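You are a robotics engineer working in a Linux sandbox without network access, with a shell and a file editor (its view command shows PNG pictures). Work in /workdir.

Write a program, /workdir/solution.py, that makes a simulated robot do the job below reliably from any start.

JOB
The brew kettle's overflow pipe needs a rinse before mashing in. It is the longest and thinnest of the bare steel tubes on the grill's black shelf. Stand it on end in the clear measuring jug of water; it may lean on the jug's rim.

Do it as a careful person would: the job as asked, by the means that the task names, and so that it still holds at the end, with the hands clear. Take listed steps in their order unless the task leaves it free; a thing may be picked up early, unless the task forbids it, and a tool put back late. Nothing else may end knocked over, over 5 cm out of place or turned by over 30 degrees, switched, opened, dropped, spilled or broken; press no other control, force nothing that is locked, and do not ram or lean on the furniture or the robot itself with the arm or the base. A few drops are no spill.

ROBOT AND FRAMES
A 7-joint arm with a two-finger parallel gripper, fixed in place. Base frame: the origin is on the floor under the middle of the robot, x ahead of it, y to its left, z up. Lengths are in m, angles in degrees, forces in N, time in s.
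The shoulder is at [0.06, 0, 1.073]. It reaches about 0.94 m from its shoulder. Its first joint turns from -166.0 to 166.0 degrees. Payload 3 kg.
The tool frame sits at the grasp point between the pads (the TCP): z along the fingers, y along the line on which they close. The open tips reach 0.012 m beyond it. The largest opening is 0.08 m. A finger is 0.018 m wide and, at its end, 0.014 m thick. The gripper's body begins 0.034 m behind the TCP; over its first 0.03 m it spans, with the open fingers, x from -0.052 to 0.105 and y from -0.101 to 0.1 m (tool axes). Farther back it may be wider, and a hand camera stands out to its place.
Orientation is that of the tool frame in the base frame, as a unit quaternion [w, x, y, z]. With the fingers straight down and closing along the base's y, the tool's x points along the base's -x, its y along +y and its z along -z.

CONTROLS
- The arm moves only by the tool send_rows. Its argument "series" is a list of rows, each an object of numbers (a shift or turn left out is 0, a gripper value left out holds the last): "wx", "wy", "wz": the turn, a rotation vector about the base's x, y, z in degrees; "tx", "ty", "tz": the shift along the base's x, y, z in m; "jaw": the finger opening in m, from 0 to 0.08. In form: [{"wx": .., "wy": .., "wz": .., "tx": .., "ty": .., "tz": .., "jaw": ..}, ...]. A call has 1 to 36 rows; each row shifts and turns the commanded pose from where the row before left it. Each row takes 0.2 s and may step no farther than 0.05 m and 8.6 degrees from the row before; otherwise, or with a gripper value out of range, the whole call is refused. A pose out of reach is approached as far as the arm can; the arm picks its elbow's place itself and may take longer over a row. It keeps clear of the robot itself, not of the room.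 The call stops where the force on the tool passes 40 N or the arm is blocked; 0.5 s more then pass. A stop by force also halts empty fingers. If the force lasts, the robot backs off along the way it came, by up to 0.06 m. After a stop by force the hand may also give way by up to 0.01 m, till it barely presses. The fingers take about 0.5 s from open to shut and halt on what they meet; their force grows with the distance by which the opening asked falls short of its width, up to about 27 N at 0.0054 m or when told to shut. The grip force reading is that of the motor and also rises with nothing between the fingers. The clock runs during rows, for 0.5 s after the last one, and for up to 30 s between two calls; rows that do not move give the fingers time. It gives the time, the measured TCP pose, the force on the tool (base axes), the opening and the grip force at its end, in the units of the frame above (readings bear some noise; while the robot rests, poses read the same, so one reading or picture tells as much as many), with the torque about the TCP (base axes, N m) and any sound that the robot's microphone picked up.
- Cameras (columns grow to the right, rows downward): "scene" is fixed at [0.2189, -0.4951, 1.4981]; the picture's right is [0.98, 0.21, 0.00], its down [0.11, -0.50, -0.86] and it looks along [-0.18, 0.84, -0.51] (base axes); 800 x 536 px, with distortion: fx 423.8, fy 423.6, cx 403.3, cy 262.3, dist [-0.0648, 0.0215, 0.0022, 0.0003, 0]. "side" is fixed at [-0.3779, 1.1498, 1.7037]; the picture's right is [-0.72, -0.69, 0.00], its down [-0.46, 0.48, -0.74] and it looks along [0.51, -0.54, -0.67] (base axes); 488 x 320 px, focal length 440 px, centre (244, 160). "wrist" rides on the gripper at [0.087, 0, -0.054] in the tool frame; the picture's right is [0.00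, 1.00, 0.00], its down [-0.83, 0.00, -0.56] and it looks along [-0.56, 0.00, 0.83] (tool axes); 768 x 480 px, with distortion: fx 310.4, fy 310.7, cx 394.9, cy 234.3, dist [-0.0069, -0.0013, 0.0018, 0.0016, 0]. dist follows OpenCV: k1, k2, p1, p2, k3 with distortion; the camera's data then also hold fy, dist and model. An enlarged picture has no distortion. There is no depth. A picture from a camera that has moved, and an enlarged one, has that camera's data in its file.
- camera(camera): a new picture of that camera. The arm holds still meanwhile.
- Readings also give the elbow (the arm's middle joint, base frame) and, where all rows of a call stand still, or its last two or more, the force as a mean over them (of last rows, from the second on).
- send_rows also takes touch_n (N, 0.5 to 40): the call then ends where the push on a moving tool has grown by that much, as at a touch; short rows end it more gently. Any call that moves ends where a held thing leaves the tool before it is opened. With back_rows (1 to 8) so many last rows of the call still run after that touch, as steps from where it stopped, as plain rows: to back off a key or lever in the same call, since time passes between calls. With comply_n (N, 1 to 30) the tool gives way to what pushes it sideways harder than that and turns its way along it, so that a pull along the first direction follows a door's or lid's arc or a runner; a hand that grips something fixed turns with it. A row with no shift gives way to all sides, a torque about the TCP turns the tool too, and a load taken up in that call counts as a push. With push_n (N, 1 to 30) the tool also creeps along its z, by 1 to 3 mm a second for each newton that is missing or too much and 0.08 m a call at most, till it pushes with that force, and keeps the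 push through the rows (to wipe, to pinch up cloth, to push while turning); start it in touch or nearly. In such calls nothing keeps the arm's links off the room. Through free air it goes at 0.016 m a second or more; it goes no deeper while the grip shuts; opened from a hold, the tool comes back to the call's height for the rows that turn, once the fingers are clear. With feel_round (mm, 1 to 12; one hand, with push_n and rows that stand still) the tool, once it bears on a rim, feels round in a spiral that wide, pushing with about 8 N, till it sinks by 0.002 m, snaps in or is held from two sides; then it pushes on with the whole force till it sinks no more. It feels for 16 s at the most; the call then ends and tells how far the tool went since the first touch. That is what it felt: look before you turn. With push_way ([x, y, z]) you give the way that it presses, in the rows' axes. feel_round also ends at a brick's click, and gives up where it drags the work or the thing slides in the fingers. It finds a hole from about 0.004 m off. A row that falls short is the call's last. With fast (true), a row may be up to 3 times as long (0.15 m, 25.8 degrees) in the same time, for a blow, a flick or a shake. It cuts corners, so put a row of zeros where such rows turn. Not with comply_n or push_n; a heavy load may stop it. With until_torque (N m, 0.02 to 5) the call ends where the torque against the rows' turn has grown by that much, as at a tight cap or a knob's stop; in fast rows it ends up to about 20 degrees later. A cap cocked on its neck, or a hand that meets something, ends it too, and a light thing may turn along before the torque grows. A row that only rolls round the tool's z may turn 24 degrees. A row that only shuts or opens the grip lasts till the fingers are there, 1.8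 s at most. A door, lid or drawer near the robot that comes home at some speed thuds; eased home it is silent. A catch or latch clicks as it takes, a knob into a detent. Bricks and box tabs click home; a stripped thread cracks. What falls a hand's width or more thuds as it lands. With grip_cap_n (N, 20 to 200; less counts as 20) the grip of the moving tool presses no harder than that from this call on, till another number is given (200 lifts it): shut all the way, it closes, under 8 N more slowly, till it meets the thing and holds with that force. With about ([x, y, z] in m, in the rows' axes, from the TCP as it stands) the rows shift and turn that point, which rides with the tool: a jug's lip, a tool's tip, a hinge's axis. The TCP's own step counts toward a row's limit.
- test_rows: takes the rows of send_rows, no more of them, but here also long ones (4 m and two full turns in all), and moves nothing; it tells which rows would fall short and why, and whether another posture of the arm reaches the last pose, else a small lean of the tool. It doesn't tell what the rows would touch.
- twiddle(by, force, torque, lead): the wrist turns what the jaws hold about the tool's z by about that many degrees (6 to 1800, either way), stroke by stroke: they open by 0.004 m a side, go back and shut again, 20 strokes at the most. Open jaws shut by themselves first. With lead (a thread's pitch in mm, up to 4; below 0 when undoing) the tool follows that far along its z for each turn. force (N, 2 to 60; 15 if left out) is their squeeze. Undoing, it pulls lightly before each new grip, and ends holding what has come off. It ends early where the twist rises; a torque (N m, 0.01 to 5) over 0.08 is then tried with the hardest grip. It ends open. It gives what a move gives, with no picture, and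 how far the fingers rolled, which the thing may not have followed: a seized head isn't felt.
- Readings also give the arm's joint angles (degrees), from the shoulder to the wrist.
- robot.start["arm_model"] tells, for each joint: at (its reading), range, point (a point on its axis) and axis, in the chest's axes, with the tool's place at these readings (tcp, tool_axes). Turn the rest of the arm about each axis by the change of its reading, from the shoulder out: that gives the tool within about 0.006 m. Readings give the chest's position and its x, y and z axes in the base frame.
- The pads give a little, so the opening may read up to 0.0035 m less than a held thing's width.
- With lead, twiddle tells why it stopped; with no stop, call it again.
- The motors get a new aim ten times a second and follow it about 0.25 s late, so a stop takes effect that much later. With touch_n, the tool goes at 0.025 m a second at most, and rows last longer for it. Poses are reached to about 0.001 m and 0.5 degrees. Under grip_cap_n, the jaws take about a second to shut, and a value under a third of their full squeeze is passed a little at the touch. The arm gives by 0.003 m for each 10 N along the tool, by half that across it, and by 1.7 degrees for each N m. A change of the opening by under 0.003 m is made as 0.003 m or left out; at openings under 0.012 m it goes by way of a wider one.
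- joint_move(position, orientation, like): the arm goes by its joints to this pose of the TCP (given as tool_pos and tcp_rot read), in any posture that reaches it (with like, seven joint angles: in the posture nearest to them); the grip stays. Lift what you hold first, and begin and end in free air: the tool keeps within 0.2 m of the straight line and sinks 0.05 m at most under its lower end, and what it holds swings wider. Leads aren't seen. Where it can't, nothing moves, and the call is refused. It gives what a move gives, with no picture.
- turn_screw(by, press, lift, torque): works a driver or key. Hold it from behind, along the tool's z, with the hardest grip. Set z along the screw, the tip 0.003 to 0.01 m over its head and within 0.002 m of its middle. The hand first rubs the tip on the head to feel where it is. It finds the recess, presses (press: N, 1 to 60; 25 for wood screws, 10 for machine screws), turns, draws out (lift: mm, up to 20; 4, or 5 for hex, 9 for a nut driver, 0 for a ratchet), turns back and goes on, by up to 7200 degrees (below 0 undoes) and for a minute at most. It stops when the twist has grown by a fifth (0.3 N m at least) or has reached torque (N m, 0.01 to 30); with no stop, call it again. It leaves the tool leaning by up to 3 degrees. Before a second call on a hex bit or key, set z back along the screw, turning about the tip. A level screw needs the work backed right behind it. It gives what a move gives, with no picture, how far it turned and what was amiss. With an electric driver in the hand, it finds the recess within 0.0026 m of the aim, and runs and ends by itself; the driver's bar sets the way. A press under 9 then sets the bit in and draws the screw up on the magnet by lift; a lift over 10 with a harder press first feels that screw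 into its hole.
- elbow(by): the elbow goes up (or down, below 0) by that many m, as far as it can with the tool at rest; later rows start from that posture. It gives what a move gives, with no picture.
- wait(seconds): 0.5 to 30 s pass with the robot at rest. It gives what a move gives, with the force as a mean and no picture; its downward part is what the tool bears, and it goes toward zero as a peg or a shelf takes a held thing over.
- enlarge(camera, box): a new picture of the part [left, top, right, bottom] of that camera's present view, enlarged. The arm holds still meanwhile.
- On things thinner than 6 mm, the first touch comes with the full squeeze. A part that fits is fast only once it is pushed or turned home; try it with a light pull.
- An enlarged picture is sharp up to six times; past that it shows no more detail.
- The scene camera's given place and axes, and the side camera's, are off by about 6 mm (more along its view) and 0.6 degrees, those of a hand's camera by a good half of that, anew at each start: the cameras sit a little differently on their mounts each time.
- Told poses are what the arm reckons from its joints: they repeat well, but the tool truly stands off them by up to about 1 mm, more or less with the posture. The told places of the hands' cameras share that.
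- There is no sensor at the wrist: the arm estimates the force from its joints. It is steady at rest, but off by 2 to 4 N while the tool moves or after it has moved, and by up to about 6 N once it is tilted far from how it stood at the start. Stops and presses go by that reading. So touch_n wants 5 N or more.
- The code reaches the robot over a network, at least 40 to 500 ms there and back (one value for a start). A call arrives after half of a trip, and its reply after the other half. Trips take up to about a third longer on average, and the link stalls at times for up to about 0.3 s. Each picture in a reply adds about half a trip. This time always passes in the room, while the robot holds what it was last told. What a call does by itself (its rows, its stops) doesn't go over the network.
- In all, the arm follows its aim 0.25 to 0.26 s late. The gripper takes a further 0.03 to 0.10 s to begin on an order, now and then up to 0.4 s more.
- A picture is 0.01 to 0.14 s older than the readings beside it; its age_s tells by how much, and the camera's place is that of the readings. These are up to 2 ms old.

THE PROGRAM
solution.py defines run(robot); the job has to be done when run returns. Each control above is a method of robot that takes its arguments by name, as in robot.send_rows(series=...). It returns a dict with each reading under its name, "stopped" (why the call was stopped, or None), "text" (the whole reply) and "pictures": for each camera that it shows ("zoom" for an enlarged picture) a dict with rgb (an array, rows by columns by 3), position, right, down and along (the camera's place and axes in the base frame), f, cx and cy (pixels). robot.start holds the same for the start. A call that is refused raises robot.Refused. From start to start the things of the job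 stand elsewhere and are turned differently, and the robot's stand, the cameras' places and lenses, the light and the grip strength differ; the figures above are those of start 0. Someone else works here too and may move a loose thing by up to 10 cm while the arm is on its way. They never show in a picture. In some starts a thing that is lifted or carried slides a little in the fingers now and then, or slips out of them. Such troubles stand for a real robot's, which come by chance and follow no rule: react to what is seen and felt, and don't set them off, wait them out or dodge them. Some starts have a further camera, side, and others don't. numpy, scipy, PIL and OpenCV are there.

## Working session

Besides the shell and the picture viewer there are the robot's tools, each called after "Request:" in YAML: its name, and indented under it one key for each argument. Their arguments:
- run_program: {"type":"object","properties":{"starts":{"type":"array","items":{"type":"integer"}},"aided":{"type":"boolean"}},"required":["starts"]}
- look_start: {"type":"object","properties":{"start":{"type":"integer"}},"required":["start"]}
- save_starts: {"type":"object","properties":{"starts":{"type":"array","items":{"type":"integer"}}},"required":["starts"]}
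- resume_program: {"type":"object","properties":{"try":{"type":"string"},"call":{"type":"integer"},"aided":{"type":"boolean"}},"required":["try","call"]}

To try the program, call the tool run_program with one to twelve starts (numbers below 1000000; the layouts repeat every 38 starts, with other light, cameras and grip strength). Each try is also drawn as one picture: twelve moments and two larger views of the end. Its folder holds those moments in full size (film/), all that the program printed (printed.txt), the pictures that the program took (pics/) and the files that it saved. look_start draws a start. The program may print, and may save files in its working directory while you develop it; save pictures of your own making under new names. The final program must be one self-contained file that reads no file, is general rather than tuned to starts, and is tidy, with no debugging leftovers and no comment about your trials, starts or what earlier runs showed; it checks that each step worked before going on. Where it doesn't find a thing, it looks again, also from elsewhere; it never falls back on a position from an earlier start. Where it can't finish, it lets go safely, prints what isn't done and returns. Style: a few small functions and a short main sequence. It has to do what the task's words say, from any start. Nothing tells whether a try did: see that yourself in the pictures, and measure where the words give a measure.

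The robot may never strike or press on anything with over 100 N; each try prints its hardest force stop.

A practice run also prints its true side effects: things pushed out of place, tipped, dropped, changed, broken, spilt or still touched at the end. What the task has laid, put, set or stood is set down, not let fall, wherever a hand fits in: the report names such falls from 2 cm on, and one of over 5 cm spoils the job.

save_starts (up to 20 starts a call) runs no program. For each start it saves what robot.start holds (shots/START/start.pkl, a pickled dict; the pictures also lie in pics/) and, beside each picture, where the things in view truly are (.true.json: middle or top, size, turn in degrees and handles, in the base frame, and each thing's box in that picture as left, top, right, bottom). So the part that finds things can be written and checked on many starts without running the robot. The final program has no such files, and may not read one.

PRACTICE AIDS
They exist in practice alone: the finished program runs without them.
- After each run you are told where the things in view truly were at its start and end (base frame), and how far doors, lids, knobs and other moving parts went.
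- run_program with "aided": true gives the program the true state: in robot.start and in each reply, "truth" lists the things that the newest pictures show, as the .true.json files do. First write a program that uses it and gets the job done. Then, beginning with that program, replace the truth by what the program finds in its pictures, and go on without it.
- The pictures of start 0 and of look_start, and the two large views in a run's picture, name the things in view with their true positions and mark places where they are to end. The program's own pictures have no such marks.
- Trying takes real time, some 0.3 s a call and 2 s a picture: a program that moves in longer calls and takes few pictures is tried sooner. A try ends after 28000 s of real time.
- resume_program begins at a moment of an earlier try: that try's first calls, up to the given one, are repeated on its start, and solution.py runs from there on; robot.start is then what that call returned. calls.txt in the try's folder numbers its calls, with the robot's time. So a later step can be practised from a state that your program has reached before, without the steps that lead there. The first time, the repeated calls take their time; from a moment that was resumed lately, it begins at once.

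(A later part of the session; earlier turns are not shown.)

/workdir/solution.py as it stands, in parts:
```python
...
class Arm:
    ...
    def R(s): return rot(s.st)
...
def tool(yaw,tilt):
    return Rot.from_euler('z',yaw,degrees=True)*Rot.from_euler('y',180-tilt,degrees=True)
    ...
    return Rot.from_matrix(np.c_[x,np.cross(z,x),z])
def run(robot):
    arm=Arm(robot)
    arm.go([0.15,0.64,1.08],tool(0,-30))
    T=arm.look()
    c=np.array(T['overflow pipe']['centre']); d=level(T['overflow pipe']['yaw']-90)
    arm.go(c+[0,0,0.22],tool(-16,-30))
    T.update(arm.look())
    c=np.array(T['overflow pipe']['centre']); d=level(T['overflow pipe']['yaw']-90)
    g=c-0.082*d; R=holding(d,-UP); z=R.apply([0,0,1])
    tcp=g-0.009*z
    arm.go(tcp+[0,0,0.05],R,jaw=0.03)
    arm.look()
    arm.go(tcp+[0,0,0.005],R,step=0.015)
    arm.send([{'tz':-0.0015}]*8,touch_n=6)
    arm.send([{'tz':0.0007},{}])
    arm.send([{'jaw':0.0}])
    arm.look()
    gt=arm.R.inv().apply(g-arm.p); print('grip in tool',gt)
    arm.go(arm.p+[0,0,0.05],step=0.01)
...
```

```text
truly, at the end (base frame, m): overflow pipe middle [0.278, 0.767, 0.789], turned -94.0 degrees; measuring jug middle [0.292, 0.785, 0.762], turned -4.0 degrees; overflow inlet middle [0.133, 0.665, 0.703], turned -108.0 degrees; pipe collar middle [0.094, 0.712, 0.699], turned -112.0 degrees; pipe nut middle [0.082, 0.752, 0.694], turned -90.0 degrees; bagged spring middle [0.158, 0.548, 0.701], turned -173.0 degrees; paper wad middle [0.261, 0.902, 0.715], turned -70.0 degrees; mash plate middle [0.169, 0.494, 0.696], turned -90.0 degrees; spray bottle trigger middle [0.343, 0.381, 0.915], turned to -0.0 degrees (shut 0.0, open 20.0); brew sheet middle [0.139, 1.001, 0.69], its own corners [[-0.007, 1.099, 0.683],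 [0.008, 0.884, 0.684], [0.286, 0.903, 0.69], [0.27, 1.118, 0.69]], 100% lying open; spray bottle middle [0.338, 0.345, 0.825], turned -98.0 degrees
truly, parts that move: spray bottle trigger turns from 0 (shut) to 20 (open) degrees: -0 at the start, -0 to -0 on the way, -0 at the end; tablet button slides from 0 (shut) to 1 (open) mm: -0 at the start, -0 to -0 on the way, -0 at the end; rear lid clip turns from 0 (shut) to 148 (open) degrees: -0 at the start, -0 to -0 on the way, -0 at the end; right lid clip turns from 0 (shut) to 148 (open) degrees: -0 at the start, -0 to -0 on the way, -0 at the end
t 2.4 [0.1494, 0.6407, 1.08] gap 0.0799 0.0 ([0.154, 0.638, 0.696], 74.0, 90, [-195.0, -2.0, 331.0]) ([0.292, 0.785, 0.762], -4.0)  []
t 4.7 [0.1545, 0.637, 0.9162] gap 0.0799 0.1 ([0.154, 0.638, 0.696], 74.0, 90, [-109.0, 0.0, 191.0]) ([0.292, 0.785, 0.762], -4.0)  []
t 7.6 [0.0728, 0.6612, 0.7551] gap 0.0296 0.1 ([0.154, 0.638, 0.696], 74.0, 90, [-66.0, -0.0, 79.0]) ([0.292, 0.785, 0.762], -4.0)  []
t 9.5 [0.0728, 0.6611, 0.709] gap 0.0296 0.1 ([0.154, 0.638, 0.696], 74.0, 90, [-78.0, 0.0, 34.0]) ([0.292, 0.785, 0.762], -4.0)  []
t 11.6 [0.0726, 0.6616, 0.704] gap 0.0296 0.1 ([0.154, 0.638, 0.696], 74.0, 90, [-80.0, -1.0, 29.0]) ([0.292, 0.785, 0.762], -4.0) stopped in row 7: the force on the tool changed by as much a ["stopped in row 7: the force on the tool changed by as much as was asked; the commanded pose now lies on the row's line, as far along as the tool got"]
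t 12.6 [0.0728, 0.6615, 0.704] gap 0.0296 0.0 ([0.154, 0.638, 0.696], 74.0, 90, [-80.0, -0.0, 29.0]) ([0.292, 0.785, 0.762], -4.0)  []
t 13.7 [0.0729, 0.6612, 0.7043] gap 0.0116 21.0 ([0.154, 0.638, 0.696], 74.0, 90, [-79.0, 1.0, 30.0]) ([0.292, 0.785, 0.762], -4.0)  []
grip in tool [-1.47456174e-04  6.05606184e-05  8.62580530e-03]
t 16.0 [0.0726, 0.6615, 0.7541] gap 0.0116 21.3 ([0.154, 0.638, 0.746], 74.0, 90, [-80.0, 0.0, 30.0]) ([0.292, 0.785, 0.762], -4.0)  []
t 18.5 [0.1806, 0.5997, 0.9006] gap 0.0116 20.8 ([0.262, 0.576, 0.892], 74.0, 90, [-80.0, 0.0, 30.0]) ([0.292, 0.785, 0.762], -4.0)  []
t 25.6 [0.1805, 0.5997, 0.9001] gap 0.0116 20.3 ([0.099, 0.624, 0.892], -106.0, 90, [-80.0, -0.0, 30.0]) ([0.292, 0.785, 0.762], -4.0)  []
t 30.0 [0.2697, 0.5999, 1.0401] gap 0.0116 21.0 ([0.278, 0.639, 0.965], -91.0, 152, [-79.0, 0.0, 30.0]) ([0.292, 0.785, 0.762], -4.0)  []
t 32.1 [0.2691, 0.7223, 1.0389] gap 0.0116 21.4 ([0.278, 0.762, 0.964], -91.0, 152, [-80.0, 0.0, 31.0]) ([0.292, 0.785, 0.762], -4.0)  []
t 35.6 [0.2705, 0.7226, 0.8696] gap 0.0116 21.0 ([0.279, 0.763, 0.795], -91.0, 152, [-80.0, -0.0, 30.0]) ([0.292, 0.785, 0.762], -4.0)  []
t 38.9 [0.2708, 0.7225, 0.8698] gap 0.0337 0.1 ([0.278, 0.767, 0.789], -94.0, 146, [-87.0, -1.0, 30.0]) ([0.292, 0.785, 0.762], -4.0)  []
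t 41.2 [0.1932, 0.7131, 0.8877] gap 0.0337 0.1 ([0.278, 0.767, 0.789], -94.0, 146, [-87.0, -1.0, 111.0]) ([0.292, 0.785, 0.762], -4.0)  []
t 43.1 [0.1935, 0.7125, 0.9872] gap 0.0337 0.0 ([0.278, 0.767, 0.789], -94.0, 146, [-173.0, 45.0, 132.0]) ([0.292, 0.785, 0.762], -4.0)  []

start 5: the program ran to its end; ended at 53 s after 29 calls; force stops 0; side effects: none; picture: runs/005_start5/film.png
truly, at the start (base frame, m): overflow pipe middle [0.104, 0.638, 0.696], turned 74.0 degrees; measuring jug middle [0.211, 0.791, 0.762], turned -176.0 degrees; spray bottle trigger middle [0.293, 0.381, 0.915], turned to -0.0 degrees (shut 0.0, open 20.0); spray bottle middle [0.288, 0.345, 0.825], turned -98.0 degrees; mash plate middle [0.119, 0.494, 0.696], turned -90.0 degrees; bagged spring middle [0.108, 0.548, 0.701], turned -173.0 degrees; overflow inlet middle [0.083, 0.665, 0.703], turned -108.0 degrees
truly, at the end (base frame, m): overflow pipe middle [0.222, 0.629, 0.704], turned -55.0 degrees; measuring jug middle [0.211, 0.791, 0.762], turned -176.0 degrees; overflow inlet middle [0.083, 0.665, 0.703], turned -107.0 degrees; pipe collar middle [0.043, 0.712, 0.699], turned -112.0 degrees; pipe nut middle [0.032, 0.752, 0.694], turned -90.0 degrees; bagged spring middle [0.103, 0.547, 0.701]; paper wad middle [0.211, 0.902, 0.715], turned -70.0 degrees; mash plate middle [0.119, 0.494, 0.696], turned -90.0 degrees; spray bottle trigger middle [0.293, 0.381, 0.915], turned to -0.0 degrees (shut 0.0, open 20.0); brew sheet middle [0.089, 1.001, 0.69], its own corners [[-0.057, 1.099, 0.683], [-0.042, 0.884, 0.684], [0.236, 0.903, 0.69], [0.22, 1.118, 0.69]], 100% lying open; tablet middle [0.056, 1.045, 0.695], turned -92.0 degrees
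truly, parts that move: spray bottle trigger turns from 0 (shut) to 20 (open) degrees: -0 at the start, -0 to -0 on the way, -0 at the end; tablet button slides from 0 (shut) to 1 (open) mm: -0 at the start, -0 to -0 on the way, -0 at the end; rear lid clip turns from 0 (shut) to 148 (open) degrees: -0 at the start, -0 to -0 on the way, -0 at the end; right lid clip turns from 0 (shut) to 148 (open) degrees: -0 at the start, -0 to -0 on the way, -0 at the end
t 6.0 [0.1038, 0.6385, 0.9164] gap 0.0801 0.0 ([0.104, 0.638, 0.696], 74.0, 90, [-110.0, -1.0, 191.0]) ([0.211, 0.791, 0.762], -176.0)  []
t 9.6 [0.0228, 0.6609, 0.7551] gap 0.0302 0.0 ([0.104, 0.638, 0.696], 74.0, 90, [-66.0, 1.0, 79.0]) ([0.211, 0.791, 0.762], -176.0)  []
t 12.4 [0.0228, 0.6614, 0.7093] gap 0.0302 0.0 ([0.104, 0.638, 0.696], 74.0, 90, [-78.0, -1.0, 35.0]) ([0.211, 0.791, 0.762], -176.0)  []
t 14.6 [0.0228, 0.6612, 0.7044] gap 0.0302 0.1 ([0.104, 0.638, 0.696], 74.0, 90, [-79.0, -0.0, 30.0]) ([0.211, 0.791, 0.762], -176.0) stopped in row 6: the force on the tool changed by as much a ["stopped in row 6: the force on the tool changed by as much as was asked; the commanded pose now lies on the row's line, as far along as the tool got"]
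t 16.0 [0.0229, 0.6613, 0.7044] gap 0.0302 0.0 ([0.104, 0.638, 0.696], 74.0, 90, [-79.0, -1.0, 30.0]) ([0.211, 0.791, 0.762], -176.0)  []
t 17.4 [0.023, 0.6613, 0.7051] gap 0.0112 40.1 ([0.104, 0.638, 0.696], 74.0, 90, [-79.0, -0.0, 31.0]) ([0.211, 0.791, 0.762], -176.0)  []
grip in tool [ 1.64870422e-04 -6.15594052e-05  9.38100183e-03]
t 20.6 [0.0228, 0.6616, 0.755] gap 0.0112 40.1 ([0.104, 0.639, 0.741], 74.0, 92, [-78.0, 0.0, 35.0]) ([0.211, 0.791, 0.762], -176.0)  []
t 24.2 [0.1711, 0.6025, 0.9015] gap 0.0112 39.6 ([0.251, 0.58, 0.882], 74.0, 96, [-76.0, -0.0, 40.0]) ([0.211, 0.791, 0.762], -176.0)  []
t 26.9 [0.1804, 0.5995, 0.8997] gap 0.0 29.9 ([0.221, 0.629, 0.704], -55.0, 94, [6.0, 19.0, 201.0]) ([0.211, 0.791, 0.762], -176.0) stopped in row 6: the held thing left the tool; the commande ['stopped in row 6: the held thing left the tool; the commanded pose is now the measured one']
t 34.1 [0.2163, 0.5998, 1.0399] gap 0.0 29.6 ([0.222, 0.629, 0.704], -55.0, 94, [-298.0, 132.0, 85.0]) ([0.211, 0.791, 0.762], -176.0)  []
t 37.1 [0.216, 0.7287, 1.039] gap 0.0 29.5 ([0.222, 0.629, 0.704], -55.0, 94, [-240.0, 245.0, 70.0]) ([0.211, 0.791, 0.762], -176.0)  []
t 41.4 [0.2162, 0.7282, 0.8706] gap 0.0 29.3 ([0.222, 0.629, 0.704], -55.0, 94, [-96.0, 166.0, 31.0]) ([0.211, 0.791, 0.762], -176.0)  []
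t 45.6 [0.2162, 0.7282, 0.8707] gap 0.0341 0.1 ([0.222, 0.629, 0.704], -55.0, 94, [-96.0, 166.0, 31.0]) ([0.211, 0.791, 0.762], -176.0)  []
t 48.8 [0.1394, 0.7186, 0.8887] gap 0.0341 0.1 ([0.222, 0.629, 0.704], -55.0, 94, [-96.0, 166.0, 111.0]) ([0.211, 0.791, 0.762], -176.0)  []
t 51.6 [0.1386, 0.7187, 0.9888] gap 0.0341 0.1 ([0.222, 0.629, 0.704], -55.0, 94, [-181.0, 213.0, 134.0]) ([0.211, 0.791, 0.762], -176.0)  []

start 6: the program ran to its end; ended at 33 s after 29 calls; force stops 0; side effects: none; picture: runs/005_start6/film.png
truly, at the start (base frame, m): overflow pipe middle [0.154, 0.588, 0.696], turned 74.0 degrees; measuring jug middle [0.275, 0.726, 0.762], turned 5.0 degrees; grain bowl middle [-0.421, 0.501, 0.79], turned -75.0 degrees
truly, at the end (base frame, m): overflow pipe middle [0.154, 0.588, 0.696], turned 74.0 degrees; measuring jug middle [0.275, 0.726, 0.762], turned 5.0 degrees
truly, parts that move: spray bottle trigger turns from 0 (shut) to 20 (open) degrees: -0 at the start, -0 to -0 on the way, -0 at the end
t 2.7 [-0.109, 0.4303, 1.1146] gap 0.0801 0.1 ([0.154, 0.588, 0.696], 74.0, 90, [-315.0, 157.0, 381.0]) ([0.275, 0.726, 0.762], 5.0)  []
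t 4.5 [-0.0602, 0.46, 1.0775] gap 0.0801 0.0 ([0.154, 0.588, 0.696], 74.0, 90, [-279.0, 136.0, 334.0]) ([0.275, 0.726, 0.762], 5.0)  []
t 6.6 [0.0014, 0.5294, 0.9283] gap 0.0302 0.2 ([0.154, 0.588, 0.696], 74.0, 90, [-139.0, 83.0, 233.0]) ([0.275, 0.726, 0.762], 5.0)  []
t 7.5 [0.0013, 0.5293, 0.9284] gap 0.0302 0.0 ([0.154, 0.588, 0.696], 74.0, 90, [-139.0, 83.0, 233.0]) ([0.275, 0.726, 0.762], 5.0)  []
t 9.7 [0.0015, 0.5291, 0.9167] gap 0.0302 0.1 ([0.154, 0.588, 0.696], 74.0, 90, [-139.0, 83.0, 222.0]) ([0.275, 0.726, 0.762], 5.0)  []
t 10.6 [0.0018, 0.5293, 0.9178] gap 0.0302 0.0 ([0.154, 0.588, 0.696], 74.0, 90, [-139.0, 83.0, 223.0]) ([0.275, 0.726, 0.762], 5.0)  []
t 11.6 [0.0018, 0.5293, 0.9178] gap 0.0 23.9 ([0.154, 0.588, 0.696], 74.0, 90, [-139.0, 83.0, 223.0]) ([0.275, 0.726, 0.762], 5.0)  []
grip in tool [-0.05752423  0.09287845  0.22193236]
t 12.7 [0.001, 0.5292, 0.9272] gap 0.0 24.4 ([0.154, 0.588, 0.696], 74.0, 90, [-140.0, 83.0, 232.0]) ([0.275, 0.726, 0.762], 5.0)  []
t 13.7 [0.001, 0.5292, 0.9272] gap 0.0 24.1 ([0.154, 0.588, 0.696], 74.0, 90, [-140.0, 83.0, 232.0]) ([0.275, 0.726, 0.762], 5.0)  []
t 20.6 [0.0013, 0.5291, 0.928] gap 0.0 24.7 ([0.154, 0.588, 0.696], 74.0, 90, [144.0, -81.0, 231.0]) ([0.275, 0.726, 0.762], 5.0)  []
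t 24.1 [0.0581, 0.597, 1.1667] gap 0.0 24.0 ([0.154, 0.588, 0.696], 74.0, 90, [-359.0, 219.0, 233.0]) ([0.275, 0.726, 0.762], 5.0)  []
t 25.0 [0.058, 0.5969, 1.1664] gap 0.0 24.0 ([0.154, 0.588, 0.696], 74.0, 90, [-358.0, 219.0, 233.0]) ([0.275, 0.726, 0.762], 5.0)  []
t 25.9 [0.058, 0.5969, 1.1664] gap 0.0 23.7 ([0.154, 0.588, 0.696], 74.0, 90, [-358.0, 219.0, 233.0]) ([0.275, 0.726, 0.762], 5.0)  []
t 29.0 [0.0579, 0.5968, 1.1664] gap 0.0341 0.0 ([0.154, 0.588, 0.696], 74.0, 90, [-358.0, 219.0, 234.0]) ([0.275, 0.726, 0.762], 5.0)  []
t 31.1 [-0.0196, 0.5872, 1.1839] gap 0.0341 0.0 ([0.154, 0.588, 0.696], 74.0, 90, [-351.0, 216.0, 313.0]) ([0.275, 0.726, 0.762], 5.0)  []
t 32.7 [-0.0195, 0.586, 1.2718] gap 0.0341 0.0 ([0.154, 0.588, 0.696], 74.0, 90, [-426.0, 254.0, 340.0]) ([0.275, 0.726, 0.762], 5.0)  []

start 7: the program ran to its end; ended at 39 s after 29 calls; force stops 0; side effects: none; picture: runs/005_start7/film.png
truly, at the start (base frame, m): overflow pipe middle [0.154, 0.588, 0.696], turned 74.0 degrees; measuring jug middle [0.281, 0.721, 0.762], turned 1.0 degrees; spray bottle trigger middle [0.343, 0.331, 0.915], turned to -0.0 degrees (shut 0.0, open 20.0); spray bottle middle [0.338, 0.295, 0.825], turned -98.0 degrees
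truly, at the end (base frame, m): overflow pipe middle [0.267, 0.702, 0.789], turned -64.0 degrees; measuring jug middle [0.281, 0.721, 0.762], turned 1.0 degrees; overflow inlet middle [0.133, 0.615, 0.703], turned -108.0 degrees; pipe collar middle [0.093, 0.662, 0.699], turned -112.0 degrees; bagged spring middle [0.158, 0.498, 0.701], turned -173.0 degrees; mash plate middle [0.169, 0.444, 0.696], turned -90.0 degrees; paper wad middle [0.261, 0.852, 0.715], turned -70.0 degrees; spray bottle trigger middle [0.343, 0.331, 0.915], turned to -0.0 degrees (shut 0.0, open 20.0); brew sheet middle [0.139, 0.951, 0.69], its own corners [[-0.007, 1.049, 0.683], [0.008, 0.834, 0.684], [0.286, 0.853, 0.69], [0.27, 1.068, 0.69]], 100% lying open; spray bottle middle [0.338, 0.295, 0.825], turned -98.0 degrees
truly, parts that move: spray bottle trigger turns from 0 (shut) to 20 (open) degrees: -0 at the start, -0 to -0 on the way, -0 at the end; tablet button slides from 0 (shut) to 1 (open) mm: -0 at the start, -0 to -0 on the way, -0 at the end; rear lid clip turns from 0 (shut) to 148 (open) degrees: -0 at the start, -0 to -0 on the way, -0 at the end
t 3.0 [0.1498, 0.6396, 1.0798] gap 0.08 0.0 ([0.154, 0.588, 0.696], 74.0, 90, [-196.0, -51.0, 330.0]) ([0.281, 0.721, 0.762], 1.0)  []
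t 5.0 [0.1544, 0.588, 0.9162] gap 0.08 0.0 ([0.154, 0.588, 0.696], 74.0, 90, [-110.0, -1.0, 191.0]) ([0.281, 0.721, 0.762], 1.0)  []
t 7.5 [0.0726, 0.6115, 0.7547] gap 0.0296 0.1 ([0.154, 0.588, 0.696], 74.0, 90, [-67.0, -0.0, 79.0]) ([0.281, 0.721, 0.762], 1.0)  []
t 9.2 [0.0736, 0.6112, 0.7093] gap 0.0296 0.2 ([0.154, 0.588, 0.696], 74.0, 90, [-77.0, 0.0, 35.0]) ([0.281, 0.721, 0.762], 1.0)  []
t 11.1 [0.073, 0.6112, 0.7044] gap 0.0296 0.1 ([0.154, 0.588, 0.696], 74.0, 90, [-79.0, 1.0, 30.0]) ([0.281, 0.721, 0.762], 1.0) stopped in row 7: the force on the tool changed by as much a ["stopped in row 7: the force on the tool changed by as much as was asked; the commanded pose now lies on the row's line, as far along as the tool got"]
t 12.1 [0.0732, 0.6111, 0.7043] gap 0.0296 0.0 ([0.154, 0.588, 0.696], 74.0, 90, [-79.0, 1.0, 30.0]) ([0.281, 0.721, 0.762], 1.0)  []
t 13.1 [0.0733, 0.6112, 0.7053] gap 0.0115 26.0 ([0.154, 0.588, 0.696], 74.0, 90, [-79.0, 0.0, 31.0]) ([0.281, 0.721, 0.762], 1.0)  []
grip in tool [ 5.03540260e-04 -3.64148456e-05  9.49282973e-03]
t 15.1 [0.0729, 0.6107, 0.7548] gap 0.0115 25.7 ([0.154, 0.587, 0.746], 74.0, 90, [-79.0, 0.0, 31.0]) ([0.281, 0.721, 0.762], 1.0)  []
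t 17.4 [0.1806, 0.6002, 0.8997] gap 0.0113 26.4 ([0.261, 0.576, 0.888], 74.0, 91, [-78.0, -0.0, 34.0]) ([0.281, 0.721, 0.762], 1.0)  []
t 24.3 [0.1808, 0.6001, 0.9] gap 0.0113 26.1 ([0.1, 0.624, 0.888], -107.0, 92, [-78.0, 0.0, 34.0]) ([0.281, 0.721, 0.762], 1.0)  []
t 28.4 [0.2568, 0.6009, 1.039] gap 0.0113 25.9 ([0.269, 0.64, 0.965], -94.0, 152, [-78.0, -0.0, 33.0]) ([0.281, 0.721, 0.762], 1.0)  []
t 29.6 [0.2584, 0.6575, 1.0391] gap 0.0113 26.5 ([0.271, 0.696, 0.965], -97.0, 152, [-77.0, 1.0, 34.0]) ([0.281, 0.721, 0.762], 1.0)  []
t 32.9 [0.2572, 0.6571, 0.8687] gap 0.0113 26.1 ([0.27, 0.696, 0.794], -101.0, 152, [-78.0, 1.0, 34.0]) ([0.281, 0.721, 0.762], 1.0)  []
t 35.4 [0.2568, 0.6569, 0.8688] gap 0.0342 0.1 ([0.267, 0.702, 0.789], -64.0, 147, [-86.0, -3.0, 34.0]) ([0.281, 0.721, 0.762], 1.0)  []
t 37.5 [0.1796, 0.6482, 0.8868] gap 0.0342 0.1 ([0.267, 0.702, 0.789], -64.0, 147, [-85.0, -2.0, 113.0]) ([0.281, 0.721, 0.762], 1.0)  []
t 39.1 [0.1793, 0.6474, 0.9866] gap 0.0342 0.0 ([0.267, 0.702, 0.789], -64.0, 147, [-171.0, 44.0, 136.0]) ([0.281, 0.721, 0.762], 1.0)  []

start 8: the program ran to its end; ended at 39 s after 29 calls; force stops 0; side effects: none; picture: runs/005_start8/film.png
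truly, at the start (base frame, m): overflow pipe middle [0.154, 0.638, 0.696], turned 74.0 degrees; measuring jug middle [0.249, 0.773, 0.762], turned -3.0 degrees; spray bottle trigger middle [0.343, 0.381, 0.915], turned to -0.0 degrees (shut 0.0, open 20.0); spray bottle middle [0.338, 0.345, 0.825], turned -98.0 degrees
truly, at the end (base frame, m): overflow pipe middle [0.233, 0.755, 0.789], turned -60.0 degrees; measuring jug middle [0.249, 0.773, 0.762], turned -3.0 degrees; overflow inlet middle [0.133, 0.665, 0.703], turned -108.0 degrees; pipe collar middle [0.093, 0.712, 0.699], turned -112.0 degrees; pipe nut middle [0.082, 0.752, 0.694], turned -90.0 degrees; bagged spring middle [0.158, 0.548, 0.701], turned -173.0 degrees; mash plate middle [0.169, 0.494, 0.696], turned -90.0 degrees; paper wad middle [0.261, 0.902, 0.715], turned -70.0 degrees; spray bottle trigger middle [0.343, 0.381, 0.915], turned to -0.0 degrees (shut 0.0, open 20.0); brew sheet middle [0.139, 1.001, 0.69], its own corners [[-0.007, 1.099, 0.683], [0.008, 0.884, 0.684], [0.286, 0.903, 0.69], [0.27, 1.118, 0.69]], 100% lying open
truly, parts that move: spray bottle trigger turns from 0 (shut) to 20 (open) degrees: -0 at the start, -0 to -0 on the way, -0 at the end; tablet button slides from 0 (shut) to 1 (open) mm: -0 at the start, -0 to -0 on the way, -0 at the end; rear lid clip turns from 0 (shut) to 148 (open) degrees: -0 at the start, -0 to -0 on the way, -0 at the end; right lid clip turns from 0 (shut) to 148 (open) degrees: -0 at the start, -0 to -0 on the way, -0 at the end
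t 2.0 [0.1498, 0.6401, 1.0804] gap 0.08 0.2 ([0.154, 0.638, 0.696], 74.0, 90, [-197.0, -2.0, 330.0]) ([0.249, 0.773, 0.762], -3.0)  []
t 4.0 [0.1539, 0.638, 0.916] gap 0.08 0.0 ([0.154, 0.638, 0.696], 74.0, 90, [-109.0, -1.0, 191.0]) ([0.249, 0.773, 0.762], -3.0)  []
t 6.5 [0.073, 0.662, 0.7543] gap 0.03 0.0 ([0.154, 0.638, 0.696], 74.0, 90, [-66.0, -1.0, 78.0]) ([0.249, 0.773, 0.762], -3.0)  []
t 7.9 [0.0732, 0.6605, 0.7098] gap 0.03 0.0 ([0.154, 0.638, 0.696], 74.0, 90, [-77.0, 1.0, 35.0]) ([0.249, 0.773, 0.762], -3.0)  []
t 9.9 [0.0732, 0.6607, 0.7045] gap 0.0302 0.0 ([0.154, 0.638, 0.696], 74.0, 90, [-79.0, 1.0, 30.0]) ([0.249, 0.773, 0.762], -3.0) stopped in row 7: the force on the tool changed by as much a ["stopped in row 7: the force on the tool changed by as much as was asked; the commanded pose now lies on the row's line, as far along as the tool got"]
t 10.8 [0.0733, 0.6606, 0.7045] gap 0.03 0.1 ([0.154, 0.638, 0.696], 74.0, 90, [-79.0, 1.0, 30.0]) ([0.249, 0.773, 0.762], -3.0)  []
t 12.0 [0.0733, 0.6605, 0.7051] gap 0.0114 36.0 ([0.154, 0.637, 0.696], 74.0, 90, [-79.0, -0.0, 31.0]) ([0.249, 0.773, 0.762], -3.0)  []
grip in tool [0.00065703 0.00061297 0.00924848]
t 14.2 [0.0734, 0.6605, 0.7548] gap 0.0114 36.3 ([0.154, 0.637, 0.745], 74.0, 90, [-79.0, -0.0, 31.0]) ([0.249, 0.773, 0.762], -3.0)  []
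t 16.5 [0.1794, 0.6003, 0.9] gap 0.0114 36.2 ([0.26, 0.577, 0.891], 74.0, 90, [-79.0, 0.0, 30.0]) ([0.249, 0.773, 0.762], -3.0)  []
t 23.5 [0.1792, 0.6003, 0.9] gap 0.0114 35.6 ([0.098, 0.623, 0.89], -106.0, 90, [-79.0, 1.0, 31.0]) ([0.249, 0.773, 0.762], -3.0)  []
t 27.6 [0.226, 0.6006, 1.0396] gap 0.0114 35.8 ([0.234, 0.64, 0.965], -89.0, 152, [-79.0, 0.0, 30.0]) ([0.249, 0.773, 0.762], -3.0)  []
t 29.2 [0.2261, 0.7109, 1.0379] gap 0.0114 35.7 ([0.235, 0.751, 0.963], -89.0, 152, [-80.0, -0.0, 31.0]) ([0.249, 0.773, 0.762], -3.0)  []
t 32.5 [0.2264, 0.7114, 0.8706] gap 0.0114 36.0 ([0.236, 0.751, 0.796], -89.0, 152, [-79.0, -0.0, 31.0]) ([0.249, 0.773, 0.762], -3.0)  []
t 35.5 [0.2264, 0.7114, 0.8707] gap 0.0345 0.1 ([0.233, 0.755, 0.789], -60.0, 146, [-88.0, -0.0, 30.0]) ([0.249, 0.773, 0.762], -3.0)  []
t 37.6 [0.1486, 0.7017, 0.8884] gap 0.0345 0.1 ([0.233, 0.755, 0.789], -60.0, 146, [-87.0, -0.0, 111.0]) ([0.249, 0.773, 0.762], -3.0)  []
t 39.2 [0.1488, 0.7016, 0.9882] gap 0.0345 0.1 ([0.233, 0.755, 0.789], -60.0, 146, [-173.0, 46.0, 133.0]) ([0.249, 0.773, 0.762], -3.0)  []

start 9: the program ran to its end; ended at 42 s after 29 calls; force stops 0; side effects: none; picture: runs/005_start9/film.png
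truly, at the start (base frame, m): overflow pipe middle [0.154, 0.588, 0.696], turned 74.0 degrees; measuring jug middle [0.294, 0.714, 0.762], turned -176.0 degrees
truly, at the end (base frame, m): overflow pipe middle [0.311, 0.696, 0.789], turned -120.0 degrees; measuring jug middle [0.294, 0.714, 0.762], turned -176.0 degrees; overflow inlet middle [0.133, 0.615, 0.703], turned -108.0 degrees; pipe collar middle [0.094, 0.662, 0.699], turned -112.0 degrees; bagged spring middle [0.158, 0.498, 0.701], turned -173.0 degrees; spray bottle trigger middle [0.343, 0.331, 0.915], turned to -0.0 degrees (shut 0.0, open 20.0); paper wad middle [0.261, 0.852, 0.715], turned -70.0 degrees; mash plate middle [0.169, 0.444, 0.696], turned -90.0 degrees; spray bottle middle [0.338, 0.295, 0.825], turned -98.0 degrees; brew sheet middle [0.139, 0.951, 0.69], its own corners [[-0.007, 1.049, 0.683], [0.008, 0.834, 0.684], [0.286, 0.853, 0.69], [0.27, 1.068, 0.69]], 100% lying open
truly, parts that move: spray bottle trigger turns from 0 (shut) to 20 (open) degrees: -0 at the start, -0 to -0 on the way, -0 at the end; tablet button slides from 0 (shut) to 1 (open) mm: -0 at the start, -0 to -0 on the way, -0 at the end; rear lid clip turns from 0 (shut) to 148 (open) degrees: -0 at the start, -0 to -0 on the way, -0 at the end; right lid clip turns from 0 (shut) to 148 (open) degrees: -0 at the start, -0 to -0 on the way, -0 at the end
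t 3.2 [0.1501, 0.6404, 1.0799] gap 0.0799 0.1 ([0.154, 0.588, 0.696], 74.0, 90, [-197.0, -52.0, 330.0]) ([0.294, 0.714, 0.762], -176.0)  []
t 5.5 [0.1536, 0.5877, 0.9163] gap 0.0799 0.0 ([0.154, 0.588, 0.696], 74.0, 90, [-110.0, 0.0, 191.0]) ([0.294, 0.714, 0.762], -176.0)  []
t 8.1 [0.0724, 0.611, 0.7559] gap 0.0299 0.0 ([0.154, 0.588, 0.696], 74.0, 90, [-66.0, -0.0, 80.0]) ([0.294, 0.714, 0.762], -176.0)  []
t 10.0 [0.0729, 0.6115, 0.7088] gap 0.0299 0.0 ([0.154, 0.588, 0.696], 74.0, 90, [-78.0, -0.0, 34.0]) ([0.294, 0.714, 0.762], -176.0)  []
t 11.8 [0.0732, 0.6119, 0.7041] gap 0.0299 0.0 ([0.154, 0.588, 0.696], 74.0, 90, [-79.0, -0.0, 30.0]) ([0.294, 0.714, 0.762], -176.0) stopped in row 6: the force on the tool changed by as much a ["stopped in row 6: the force on the tool changed by as much as was asked; the commanded pose now lies on the row's line, as far along as the tool got"]
t 12.9 [0.0734, 0.6119, 0.7041] gap 0.0299 0.2 ([0.154, 0.588, 0.696], 74.0, 90, [-79.0, -0.0, 30.0]) ([0.294, 0.714, 0.762], -176.0)  []
t 13.9 [0.073, 0.6119, 0.705] gap 0.0112 44.4 ([0.154, 0.588, 0.696], 74.0, 90, [-79.0, -0.0, 31.0]) ([0.294, 0.714, 0.762], -176.0)  []
grip in tool [-3.26947381e-07 -5.92443617e-04  9.33115543e-03]
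t 16.2 [0.0723, 0.6117, 0.7547] gap 0.0112 44.5 ([0.153, 0.588, 0.746], 74.0, 90, [-79.0, 0.0, 31.0]) ([0.294, 0.714, 0.762], -176.0)  []
t 18.7 [0.1807, 0.5997, 0.9006] gap 0.0112 45.2 ([0.262, 0.576, 0.892], 74.0, 90, [-79.0, 0.0, 31.0]) ([0.294, 0.714, 0.762], -176.0)  []
t 25.8 [0.181, 0.5995, 0.8997] gap 0.0112 45.0 ([0.099, 0.623, 0.891], -106.0, 90, [-80.0, 1.0, 31.0]) ([0.294, 0.714, 0.762], -176.0)  []
t 30.0 [0.2992, 0.5999, 1.0395] gap 0.0112 44.9 ([0.308, 0.64, 0.965], -91.0, 152, [-79.0, -0.0, 30.0]) ([0.294, 0.714, 0.762], -176.0)  []
t 31.5 [0.2991, 0.651, 1.0393] gap 0.0112 44.9 ([0.308, 0.691, 0.964], -92.0, 152, [-80.0, -0.0, 31.0]) ([0.294, 0.714, 0.762], -176.0)  []
t 35.0 [0.2991, 0.6506, 0.8689] gap 0.0112 44.6 ([0.308, 0.691, 0.794], -92.0, 152, [-80.0, -0.0, 31.0]) ([0.294, 0.714, 0.762], -176.0)  []
t 37.9 [0.299, 0.6506, 0.8689] gap 0.0343 0.0 ([0.311, 0.696, 0.789], -120.0, 146, [-86.0, -2.0, 36.0]) ([0.294, 0.714, 0.762], -176.0)  []
t 40.1 [0.2215, 0.6417, 0.8872] gap 0.0343 0.0 ([0.311, 0.696, 0.789], -120.0, 146, [-85.0, -2.0, 116.0]) ([0.294, 0.714, 0.762], -176.0)  []
t 42.1 [0.2216, 0.6412, 0.9871] gap 0.0343 0.0 ([0.311, 0.696, 0.789], -120.0, 146, [-170.0, 45.0, 138.0]) ([0.294, 0.714, 0.762], -176.0)  []

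start 10: the program ran to its end; ended at 40 s after 29 calls; force stops 0; side effects: none; picture: runs/005_start10/film.png
truly, at the start (base frame, m): overflow pipe middle [0.104, 0.588, 0.696], turned 74.0 degrees; measuring jug middle [0.195, 0.73, 0.762], turned 0.0 degrees; grain bowl middle [-0.471, 0.501, 0.79], turned -75.0 degrees
truly, at the end (base frame, m): overflow pipe middle [0.18, 0.703, 0.793], turned -69.0 degrees; measuring jug middle [0.195, 0.73, 0.762], turned 0.0 degrees; overflow inlet middle [0.083, 0.615, 0.703], turned -108.0 degrees; pipe collar middle [0.043, 0.662, 0.699], turned -112.0 degrees; pipe nut middle [0.032, 0.702, 0.694], turned -90.0 degrees; bagged spring middle [0.108, 0.498, 0.701], turned -173.0 degrees; paper wad middle [0.211, 0.852, 0.715], turned -70.0 degrees; mash plate middle [0.119, 0.444, 0.696], turned -90.0 degrees; spray bottle trigger middle [0.293, 0.331, 0.915], turned to -0.0 degrees (shut 0.0, open 20.0); brew sheet middle [0.089, 0.951, 0.69], its own corners [[-0.057, 1.049, 0.683], [-0.042, 0.834, 0.684], [0.236, 0.853, 0.69], [0.22, 1.068, 0.69]], 100% lying open; tablet middle [0.056, 0.995, 0.695], turned -92.0 degrees
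truly, parts that move: spray bottle trigger turns from 0 (shut) to 20 (open) degrees: -0 at the start, -0 to -0 on the way, -0 at the end; tablet button slides from 0 (shut) to 1 (open) mm: -0 at the start, -0 to -0 on the way, -0 at the end; rear lid clip turns from 0 (shut) to 148 (open) degrees: -0 at the start, -0 to -0 on the way, -0 at the end; right lid clip turns from 0 (shut) to 148 (open) degrees: -0 at the start, -0 to -0 on the way, -0 at the end
t 3.2 [0.1501, 0.6406, 1.0793] gap 0.08 0.1 ([0.104, 0.588, 0.696], 74.0, 90, [-153.0, -53.0, 355.0]) ([0.195, 0.73, 0.762], 0.0)  []
t 5.3 [0.1033, 0.5873, 0.9163] gap 0.08 0.0 ([0.104, 0.588, 0.696], 74.0, 90, [-110.0, 2.0, 191.0]) ([0.195, 0.73, 0.762], 0.0)  []
t 8.1 [0.0234, 0.6118, 0.7555] gap 0.0296 0.1 ([0.104, 0.588, 0.696], 74.0, 90, [-65.0, -1.0, 80.0]) ([0.195, 0.73, 0.762], 0.0)  []
t 9.8 [0.023, 0.6109, 0.7089] gap 0.0296 0.0 ([0.104, 0.588, 0.696], 74.0, 90, [-78.0, 0.0, 34.0]) ([0.195, 0.73, 0.762], 0.0)  []
t 11.6 [0.0235, 0.6106, 0.7042] gap 0.0296 0.0 ([0.104, 0.588, 0.696], 74.0, 90, [-79.0, 1.0, 29.0]) ([0.195, 0.73, 0.762], 0.0) stopped in row 6: the force on the tool changed by as much a ["stopped in row 6: the force on the tool changed by as much as was asked; the commanded pose now lies on the row's line, as far along as the tool got"]
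t 12.5 [0.0235, 0.6106, 0.7043] gap 0.0296 0.0 ([0.104, 0.588, 0.696], 74.0, 90, [-79.0, 1.0, 30.0]) ([0.195, 0.73, 0.762], 0.0)  []
t 13.5 [0.0232, 0.6108, 0.7051] gap 0.0112 42.9 ([0.104, 0.588, 0.696], 74.0, 90, [-79.0, 0.0, 30.0]) ([0.195, 0.73, 0.762], 0.0)  []
grip in tool [0.00045092 0.00041002 0.00929432]
t 15.6 [0.0229, 0.6105, 0.7545] gap 0.0112 43.7 ([0.104, 0.587, 0.745], 74.0, 90, [-79.0, -0.0, 31.0]) ([0.195, 0.73, 0.762], 0.0)  []
t 18.1 [0.1727, 0.6016, 0.9016] gap 0.0112 43.3 ([0.253, 0.577, 0.889], 73.0, 92, [-78.0, -1.0, 33.0]) ([0.195, 0.73, 0.762], 0.0)  []
t 24.9 [0.1802, 0.6007, 0.9] gap 0.0112 43.0 ([0.106, 0.623, 0.892], -106.0, 90, [-73.0, -1.0, 28.0]) ([0.195, 0.73, 0.762], 0.0)  []
t 29.0 [0.1721, 0.6007, 1.0399] gap 0.0112 42.8 ([0.18, 0.637, 0.971], -69.0, 152, [-73.0, -0.0, 28.0]) ([0.195, 0.73, 0.762], 0.0)  []
t 30.5 [0.1718, 0.6672, 1.0393] gap 0.0112 42.9 ([0.18, 0.704, 0.971], -69.0, 152, [-73.0, -0.0, 28.0]) ([0.195, 0.73, 0.762], 0.0)  []
t 33.8 [0.1714, 0.6672, 0.8686] gap 0.0112 43.6 ([0.18, 0.704, 0.799], -69.0, 152, [-74.0, 0.0, 28.0]) ([0.195, 0.73, 0.762], 0.0)  []
t 36.3 [0.1714, 0.6672, 0.8688] gap 0.0342 0.0 ([0.18, 0.703, 0.793], -69.0, 151, [-79.0, 4.0, 30.0]) ([0.195, 0.73, 0.762], 0.0)  []
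t 38.4 [0.0939, 0.6575, 0.8866] gap 0.0342 0.1 ([0.18, 0.703, 0.793], -69.0, 151, [-79.0, 4.0, 110.0]) ([0.195, 0.73, 0.762], 0.0)  []
t 40.1 [0.0942, 0.6572, 0.9867] gap 0.0342 0.2 ([0.18, 0.703, 0.793], -69.0, 151, [-164.0, 51.0, 132.0]) ([0.195, 0.73, 0.762], 0.0)  []

start 11: the program ran to its end; ended at 42 s after 29 calls; force stops 0; side effects: none; picture: runs/005_start11/film.png
truly, at the start (base frame, m): overflow pipe middle [0.154, 0.638, 0.696], turned 74.0 degrees; measuring jug middle [0.245, 0.78, 0.762], turned 0.0 degrees; spray bottle trigger middle [0.343, 0.381, 0.915], turned to -0.0 degrees (shut 0.0, open 20.0); spray bottle middle [0.338, 0.345, 0.825], turned -98.0 degrees
truly, at the end (base frame, m): overflow pipe middle [0.23, 0.761, 0.789], turned -60.0 degrees; measuring jug middle [0.245, 0.78, 0.762], turned 0.0 degrees; overflow inlet middle [0.133, 0.665, 0.703], turned -108.0 degrees; pipe collar middle [0.094, 0.712, 0.699], turned -112.0 degrees; pipe nut middle [0.082, 0.752, 0.694], turned -90.0 degrees; bagged spring middle [0.158, 0.548, 0.701], turned -173.0 degrees; paper wad middle [0.261, 0.902, 0.715], turned -70.0 degrees; mash plate middle [0.169, 0.494, 0.696], turned -90.0 degrees; spray bottle trigger middle [0.343, 0.381, 0.915], turned to -0.0 degrees (shut 0.0, open 20.0); brew sheet middle [0.139, 1.001, 0.69], its own corners [[-0.007, 1.099, 0.683], [0.008, 0.884, 0.684], [0.286, 0.903, 0.69], [0.27, 1.118, 0.69]], 100% lying open
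truly, parts that move: spray bottle trigger turns from 0 (shut) to 20 (open) degrees: -0 at the start, -0 to -0 on the way, -0 at the end; tablet button slides from 0 (shut) to 1 (open) mm: -0 at the start, -0 to -0 on the way, -0 at the end; rear lid clip turns from 0 (shut) to 148 (open) degrees: -0 at the start, -0 to -0 on the way, -0 at the end; right lid clip turns from 0 (shut) to 148 (open) degrees: -0 at the start, -0 to -0 on the way, -0 at the end
t 3.8 [0.1489, 0.6404, 1.0793] gap 0.0801 0.0 ([0.154, 0.638, 0.696], 74.0, 90, [-195.0, -4.0, 330.0]) ([0.245, 0.78, 0.762], 0.0)  []
t 6.0 [0.1536, 0.6382, 0.9157] gap 0.0801 0.1 ([0.154, 0.638, 0.696], 74.0, 90, [-111.0, 2.0, 190.0]) ([0.245, 0.78, 0.762], 0.0)  []
t 8.5 [0.0733, 0.6619, 0.7557] gap 0.0304 0.2 ([0.154, 0.638, 0.696], 74.0, 90, [-66.0, -1.0, 79.0]) ([0.245, 0.78, 0.762], 0.0)  []
t 10.3 [0.073, 0.6611, 0.7096] gap 0.0304 0.0 ([0.154, 0.638, 0.696], 74.0, 90, [-78.0, 0.0, 35.0]) ([0.245, 0.78, 0.762], 0.0)  []
t 12.4 [0.0729, 0.6606, 0.7042] gap 0.0304 0.0 ([0.154, 0.638, 0.696], 74.0, 90, [-79.0, 1.0, 30.0]) ([0.245, 0.78, 0.762], 0.0) stopped in row 6: the force on the tool changed by as much a ["stopped in row 6: the force on the tool changed by as much as was asked; the commanded pose now lies on the row's line, as far along as the tool got"]
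t 13.4 [0.0729, 0.6606, 0.7042] gap 0.0304 0.3 ([0.154, 0.638, 0.696], 74.0, 90, [-79.0, 1.0, 30.0]) ([0.245, 0.78, 0.762], 0.0)  []
t 14.4 [0.0729, 0.6607, 0.7049] gap 0.0112 42.5 ([0.154, 0.638, 0.696], 74.0, 90, [-79.0, 0.0, 31.0]) ([0.245, 0.78, 0.762], 0.0)  []
grip in tool [0.00018023 0.00056271 0.00916805]
t 16.5 [0.0727, 0.6606, 0.7546] gap 0.0112 42.7 ([0.154, 0.638, 0.745], 74.0, 90, [-79.0, 1.0, 31.0]) ([0.245, 0.78, 0.762], 0.0)  []
t 18.9 [0.1803, 0.5999, 0.9004] gap 0.0112 42.4 ([0.262, 0.577, 0.891], 74.0, 90, [-80.0, 0.0, 31.0]) ([0.245, 0.78, 0.762], 0.0)  []
t 25.9 [0.18, 0.5993, 0.8995] gap 0.0112 41.4 ([0.099, 0.623, 0.89], -106.0, 90, [-79.0, -0.0, 31.0]) ([0.245, 0.78, 0.762], 0.0)  []
t 30.1 [0.2214, 0.6001, 1.0416] gap 0.0112 42.2 ([0.231, 0.64, 0.967], -89.0, 152, [-79.0, -1.0, 31.0]) ([0.245, 0.78, 0.762], 0.0)  []
t 31.8 [0.2221, 0.7172, 1.0383] gap 0.0112 42.5 ([0.232, 0.756, 0.964], -89.0, 152, [-78.0, 0.0, 31.0]) ([0.245, 0.78, 0.762], 0.0)  []
t 35.2 [0.2223, 0.717, 0.871] gap 0.0112 42.3 ([0.232, 0.757, 0.797], -89.0, 152, [-79.0, -0.0, 31.0]) ([0.245, 0.78, 0.762], 0.0)  []
t 37.8 [0.2223, 0.7169, 0.871] gap 0.0343 0.0 ([0.23, 0.761, 0.789], -60.0, 146, [-88.0, -0.0, 32.0]) ([0.245, 0.78, 0.762], 0.0)  []
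t 39.9 [0.1447, 0.7072, 0.889] gap 0.0343 0.1 ([0.23, 0.761, 0.789], -60.0, 146, [-87.0, -0.0, 112.0]) ([0.245, 0.78, 0.762], 0.0)  []
t 41.7 [0.1451, 0.7073, 0.9893] gap 0.0343 0.0 ([0.23, 0.761, 0.789], -60.0, 146, [-173.0, 47.0, 135.0]) ([0.245, 0.78, 0.762], 0.0)  []

start 12: the program ran to its end; ended at 43 s after 29 calls; force stops 0; side effects: none; picture: runs/005_start12/film.png
truly, at the start (base frame, m): overflow pipe middle [0.154, 0.588, 0.696], turned 74.0 degrees; measuring jug middle [0.245, 0.73, 0.762], turned 0.0 degrees; spray bottle trigger middle [0.343, 0.331, 0.915], turned to -0.0 degrees (shut 0.0, open 20.0); spray bottle middle [0.338, 0.295, 0.825], turned -98.0 degrees; mash plate middle [0.169, 0.444, 0.696], turned -90.0 degrees; bagged spring middle [0.158, 0.498, 0.701], turned -173.0 degrees; overflow inlet middle [0.133, 0.615, 0.703], turned -108.0 degrees
truly, at the end (base frame, m): overflow pipe middle [0.233, 0.711, 0.789], turned -124.0 degrees; measuring jug middle [0.245, 0.73, 0.762], turned 0.0 degrees; overflow inlet middle [0.133, 0.615, 0.703], turned -108.0 degrees; pipe collar middle [0.094, 0.662, 0.699], turned -112.0 degrees; pipe nut middle [0.082, 0.702, 0.694], turned -90.0 degrees; bagged spring middle [0.158, 0.498, 0.701], turned -173.0 degrees; paper wad middle [0.261, 0.852, 0.715], turned -70.0 degrees; mash plate middle [0.169, 0.444, 0.696], turned -90.0 degrees; spray bottle trigger middle [0.343, 0.331, 0.915], turned to -0.0 degrees (shut 0.0, open 20.0); brew sheet middle [0.139, 0.951, 0.69], its own corners [[-0.007, 1.049, 0.683], [0.008, 0.834, 0.684], [0.286, 0.853, 0.69], [0.27, 1.068, 0.69]], 100% lying open; tablet middle [0.106, 0.995, 0.695], turned -92.0 degrees
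truly, parts that move: spray bottle trigger turns from 0 (shut) to 20 (open) degrees: -0 at the start, -0 to -0 on the way, -0 at the end; tablet button slides from 0 (shut) to 1 (open) mm: -0 at the start, -0 to -0 on the way, -0 at the end; rear lid clip turns from 0 (shut) to 148 (open) degrees: -0 at the start, -0 to -0 on the way, -0 at the end
t 2.8 [0.1494, 0.6397, 1.079] gap 0.0801 0.1 ([0.154, 0.588, 0.696], 74.0, 90, [-195.0, -52.0, 329.0]) ([0.245, 0.73, 0.762], 0.0)  []
t 5.1 [0.1554, 0.5879, 0.9164] gap 0.0801 0.1 ([0.154, 0.588, 0.696], 74.0, 90, [-109.0, -1.0, 191.0]) ([0.245, 0.73, 0.762], 0.0)  []
t 7.9 [0.0719, 0.611, 0.7547] gap 0.0297 0.1 ([0.154, 0.588, 0.696], 74.0, 90, [-67.0, 1.0, 79.0]) ([0.245, 0.73, 0.762], 0.0)  []
t 9.7 [0.0736, 0.6119, 0.7098] gap 0.0297 0.1 ([0.154, 0.588, 0.696], 74.0, 90, [-77.0, -1.0, 35.0]) ([0.245, 0.73, 0.762], 0.0)  []
t 11.8 [0.0737, 0.612, 0.7046] gap 0.0297 0.0 ([0.154, 0.588, 0.696], 74.0, 90, [-79.0, -1.0, 30.0]) ([0.245, 0.73, 0.762], 0.0) stopped in row 7: the force on the tool changed by as much a ["stopped in row 7: the force on the tool changed by as much as was asked; the commanded pose now lies on the row's line, as far along as the tool got"]
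t 12.8 [0.0737, 0.612, 0.7046] gap 0.0297 0.0 ([0.154, 0.588, 0.696], 74.0, 90, [-79.0, -1.0, 30.0]) ([0.245, 0.73, 0.762], 0.0)  []
t 13.8 [0.0737, 0.6117, 0.7055] gap 0.0115 23.0 ([0.154, 0.588, 0.696], 74.0, 90, [-78.0, -1.0, 31.0]) ([0.245, 0.73, 0.762], 0.0)  []
grip in tool [ 0.00079256 -0.00063161  0.00962331]
t 16.1 [0.0734, 0.6117, 0.7554] gap 0.0115 23.6 ([0.154, 0.587, 0.746], 74.0, 90, [-79.0, -1.0, 31.0]) ([0.245, 0.73, 0.762], 0.0)  []
t 18.7 [0.1807, 0.5999, 0.8999] gap 0.0115 23.0 ([0.261, 0.576, 0.89], 74.0, 90, [-78.0, -1.0, 31.0]) ([0.245, 0.73, 0.762], 0.0)  []
t 25.8 [0.1804, 0.6, 0.8998] gap 0.0115 23.4 ([0.098, 0.624, 0.891], -106.0, 90, [-80.0, 0.0, 31.0]) ([0.245, 0.73, 0.762], 0.0)  []
t 30.1 [0.2211, 0.5997, 1.0395] gap 0.0115 22.9 ([0.232, 0.639, 0.964], -93.0, 152, [-79.0, 1.0, 32.0]) ([0.245, 0.73, 0.762], 0.0)  []
t 31.7 [0.2219, 0.6666, 1.0386] gap 0.0115 23.0 ([0.232, 0.706, 0.964], -93.0, 152, [-79.0, 0.0, 31.0]) ([0.245, 0.73, 0.762], 0.0)  []
t 35.2 [0.2217, 0.6666, 0.8685] gap 0.0115 23.1 ([0.233, 0.707, 0.794], -98.0, 152, [-79.0, -0.0, 33.0]) ([0.245, 0.73, 0.762], 0.0)  []
t 38.4 [0.2216, 0.6665, 0.8684] gap 0.0344 0.0 ([0.233, 0.711, 0.789], -124.0, 147, [-85.0, -2.0, 35.0]) ([0.245, 0.73, 0.762], 0.0)  []
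t 40.7 [0.1446, 0.657, 0.8864] gap 0.0344 0.0 ([0.233, 0.711, 0.789], -124.0, 147, [-84.0, -2.0, 115.0]) ([0.245, 0.73, 0.762], 0.0)  []
t 42.5 [0.1447, 0.6565, 0.986] gap 0.0344 0.0 ([0.233, 0.711, 0.789], -124.0, 147, [-169.0, 44.0, 138.0]) ([0.245, 0.73, 0.762], 0.0)  []
```

```bash
cd /workdir; cp solution.py aided1.py; python3 - <<'E'
s=open('aided1.py').read()
s=s[:s.index('def run')]+'''
def run(robot):
    arm=Arm(robot)
    d=np.array([0.15,0.64,1.08])-arm.p; w=(tool(0,-30)*arm.R.inv()).as_rotvec(degrees=True); n=12
    row=dict(zip(['tx','ty','tz','wx','wy','wz'],map(float,np.r_[d,w]/n)))
    r=robot.test_rows(series=[row]*n); print(r)
    row=dict(zip(['tx','ty','tz'],map(float,d/n)))
    r=robot.test_rows(series=[row]*n); print(r['text'])
    x,y,z,w=tool(0,-30).as_quat()
    r=robot.joint_move(position=[0.15,0.64,1.08],orientation=[w,x,y,z],like=[70,22,0,88,27,80,66]); print(r['text'])
'''
open('solution.py','w').write(s)
E
```

```text
(no output)
```

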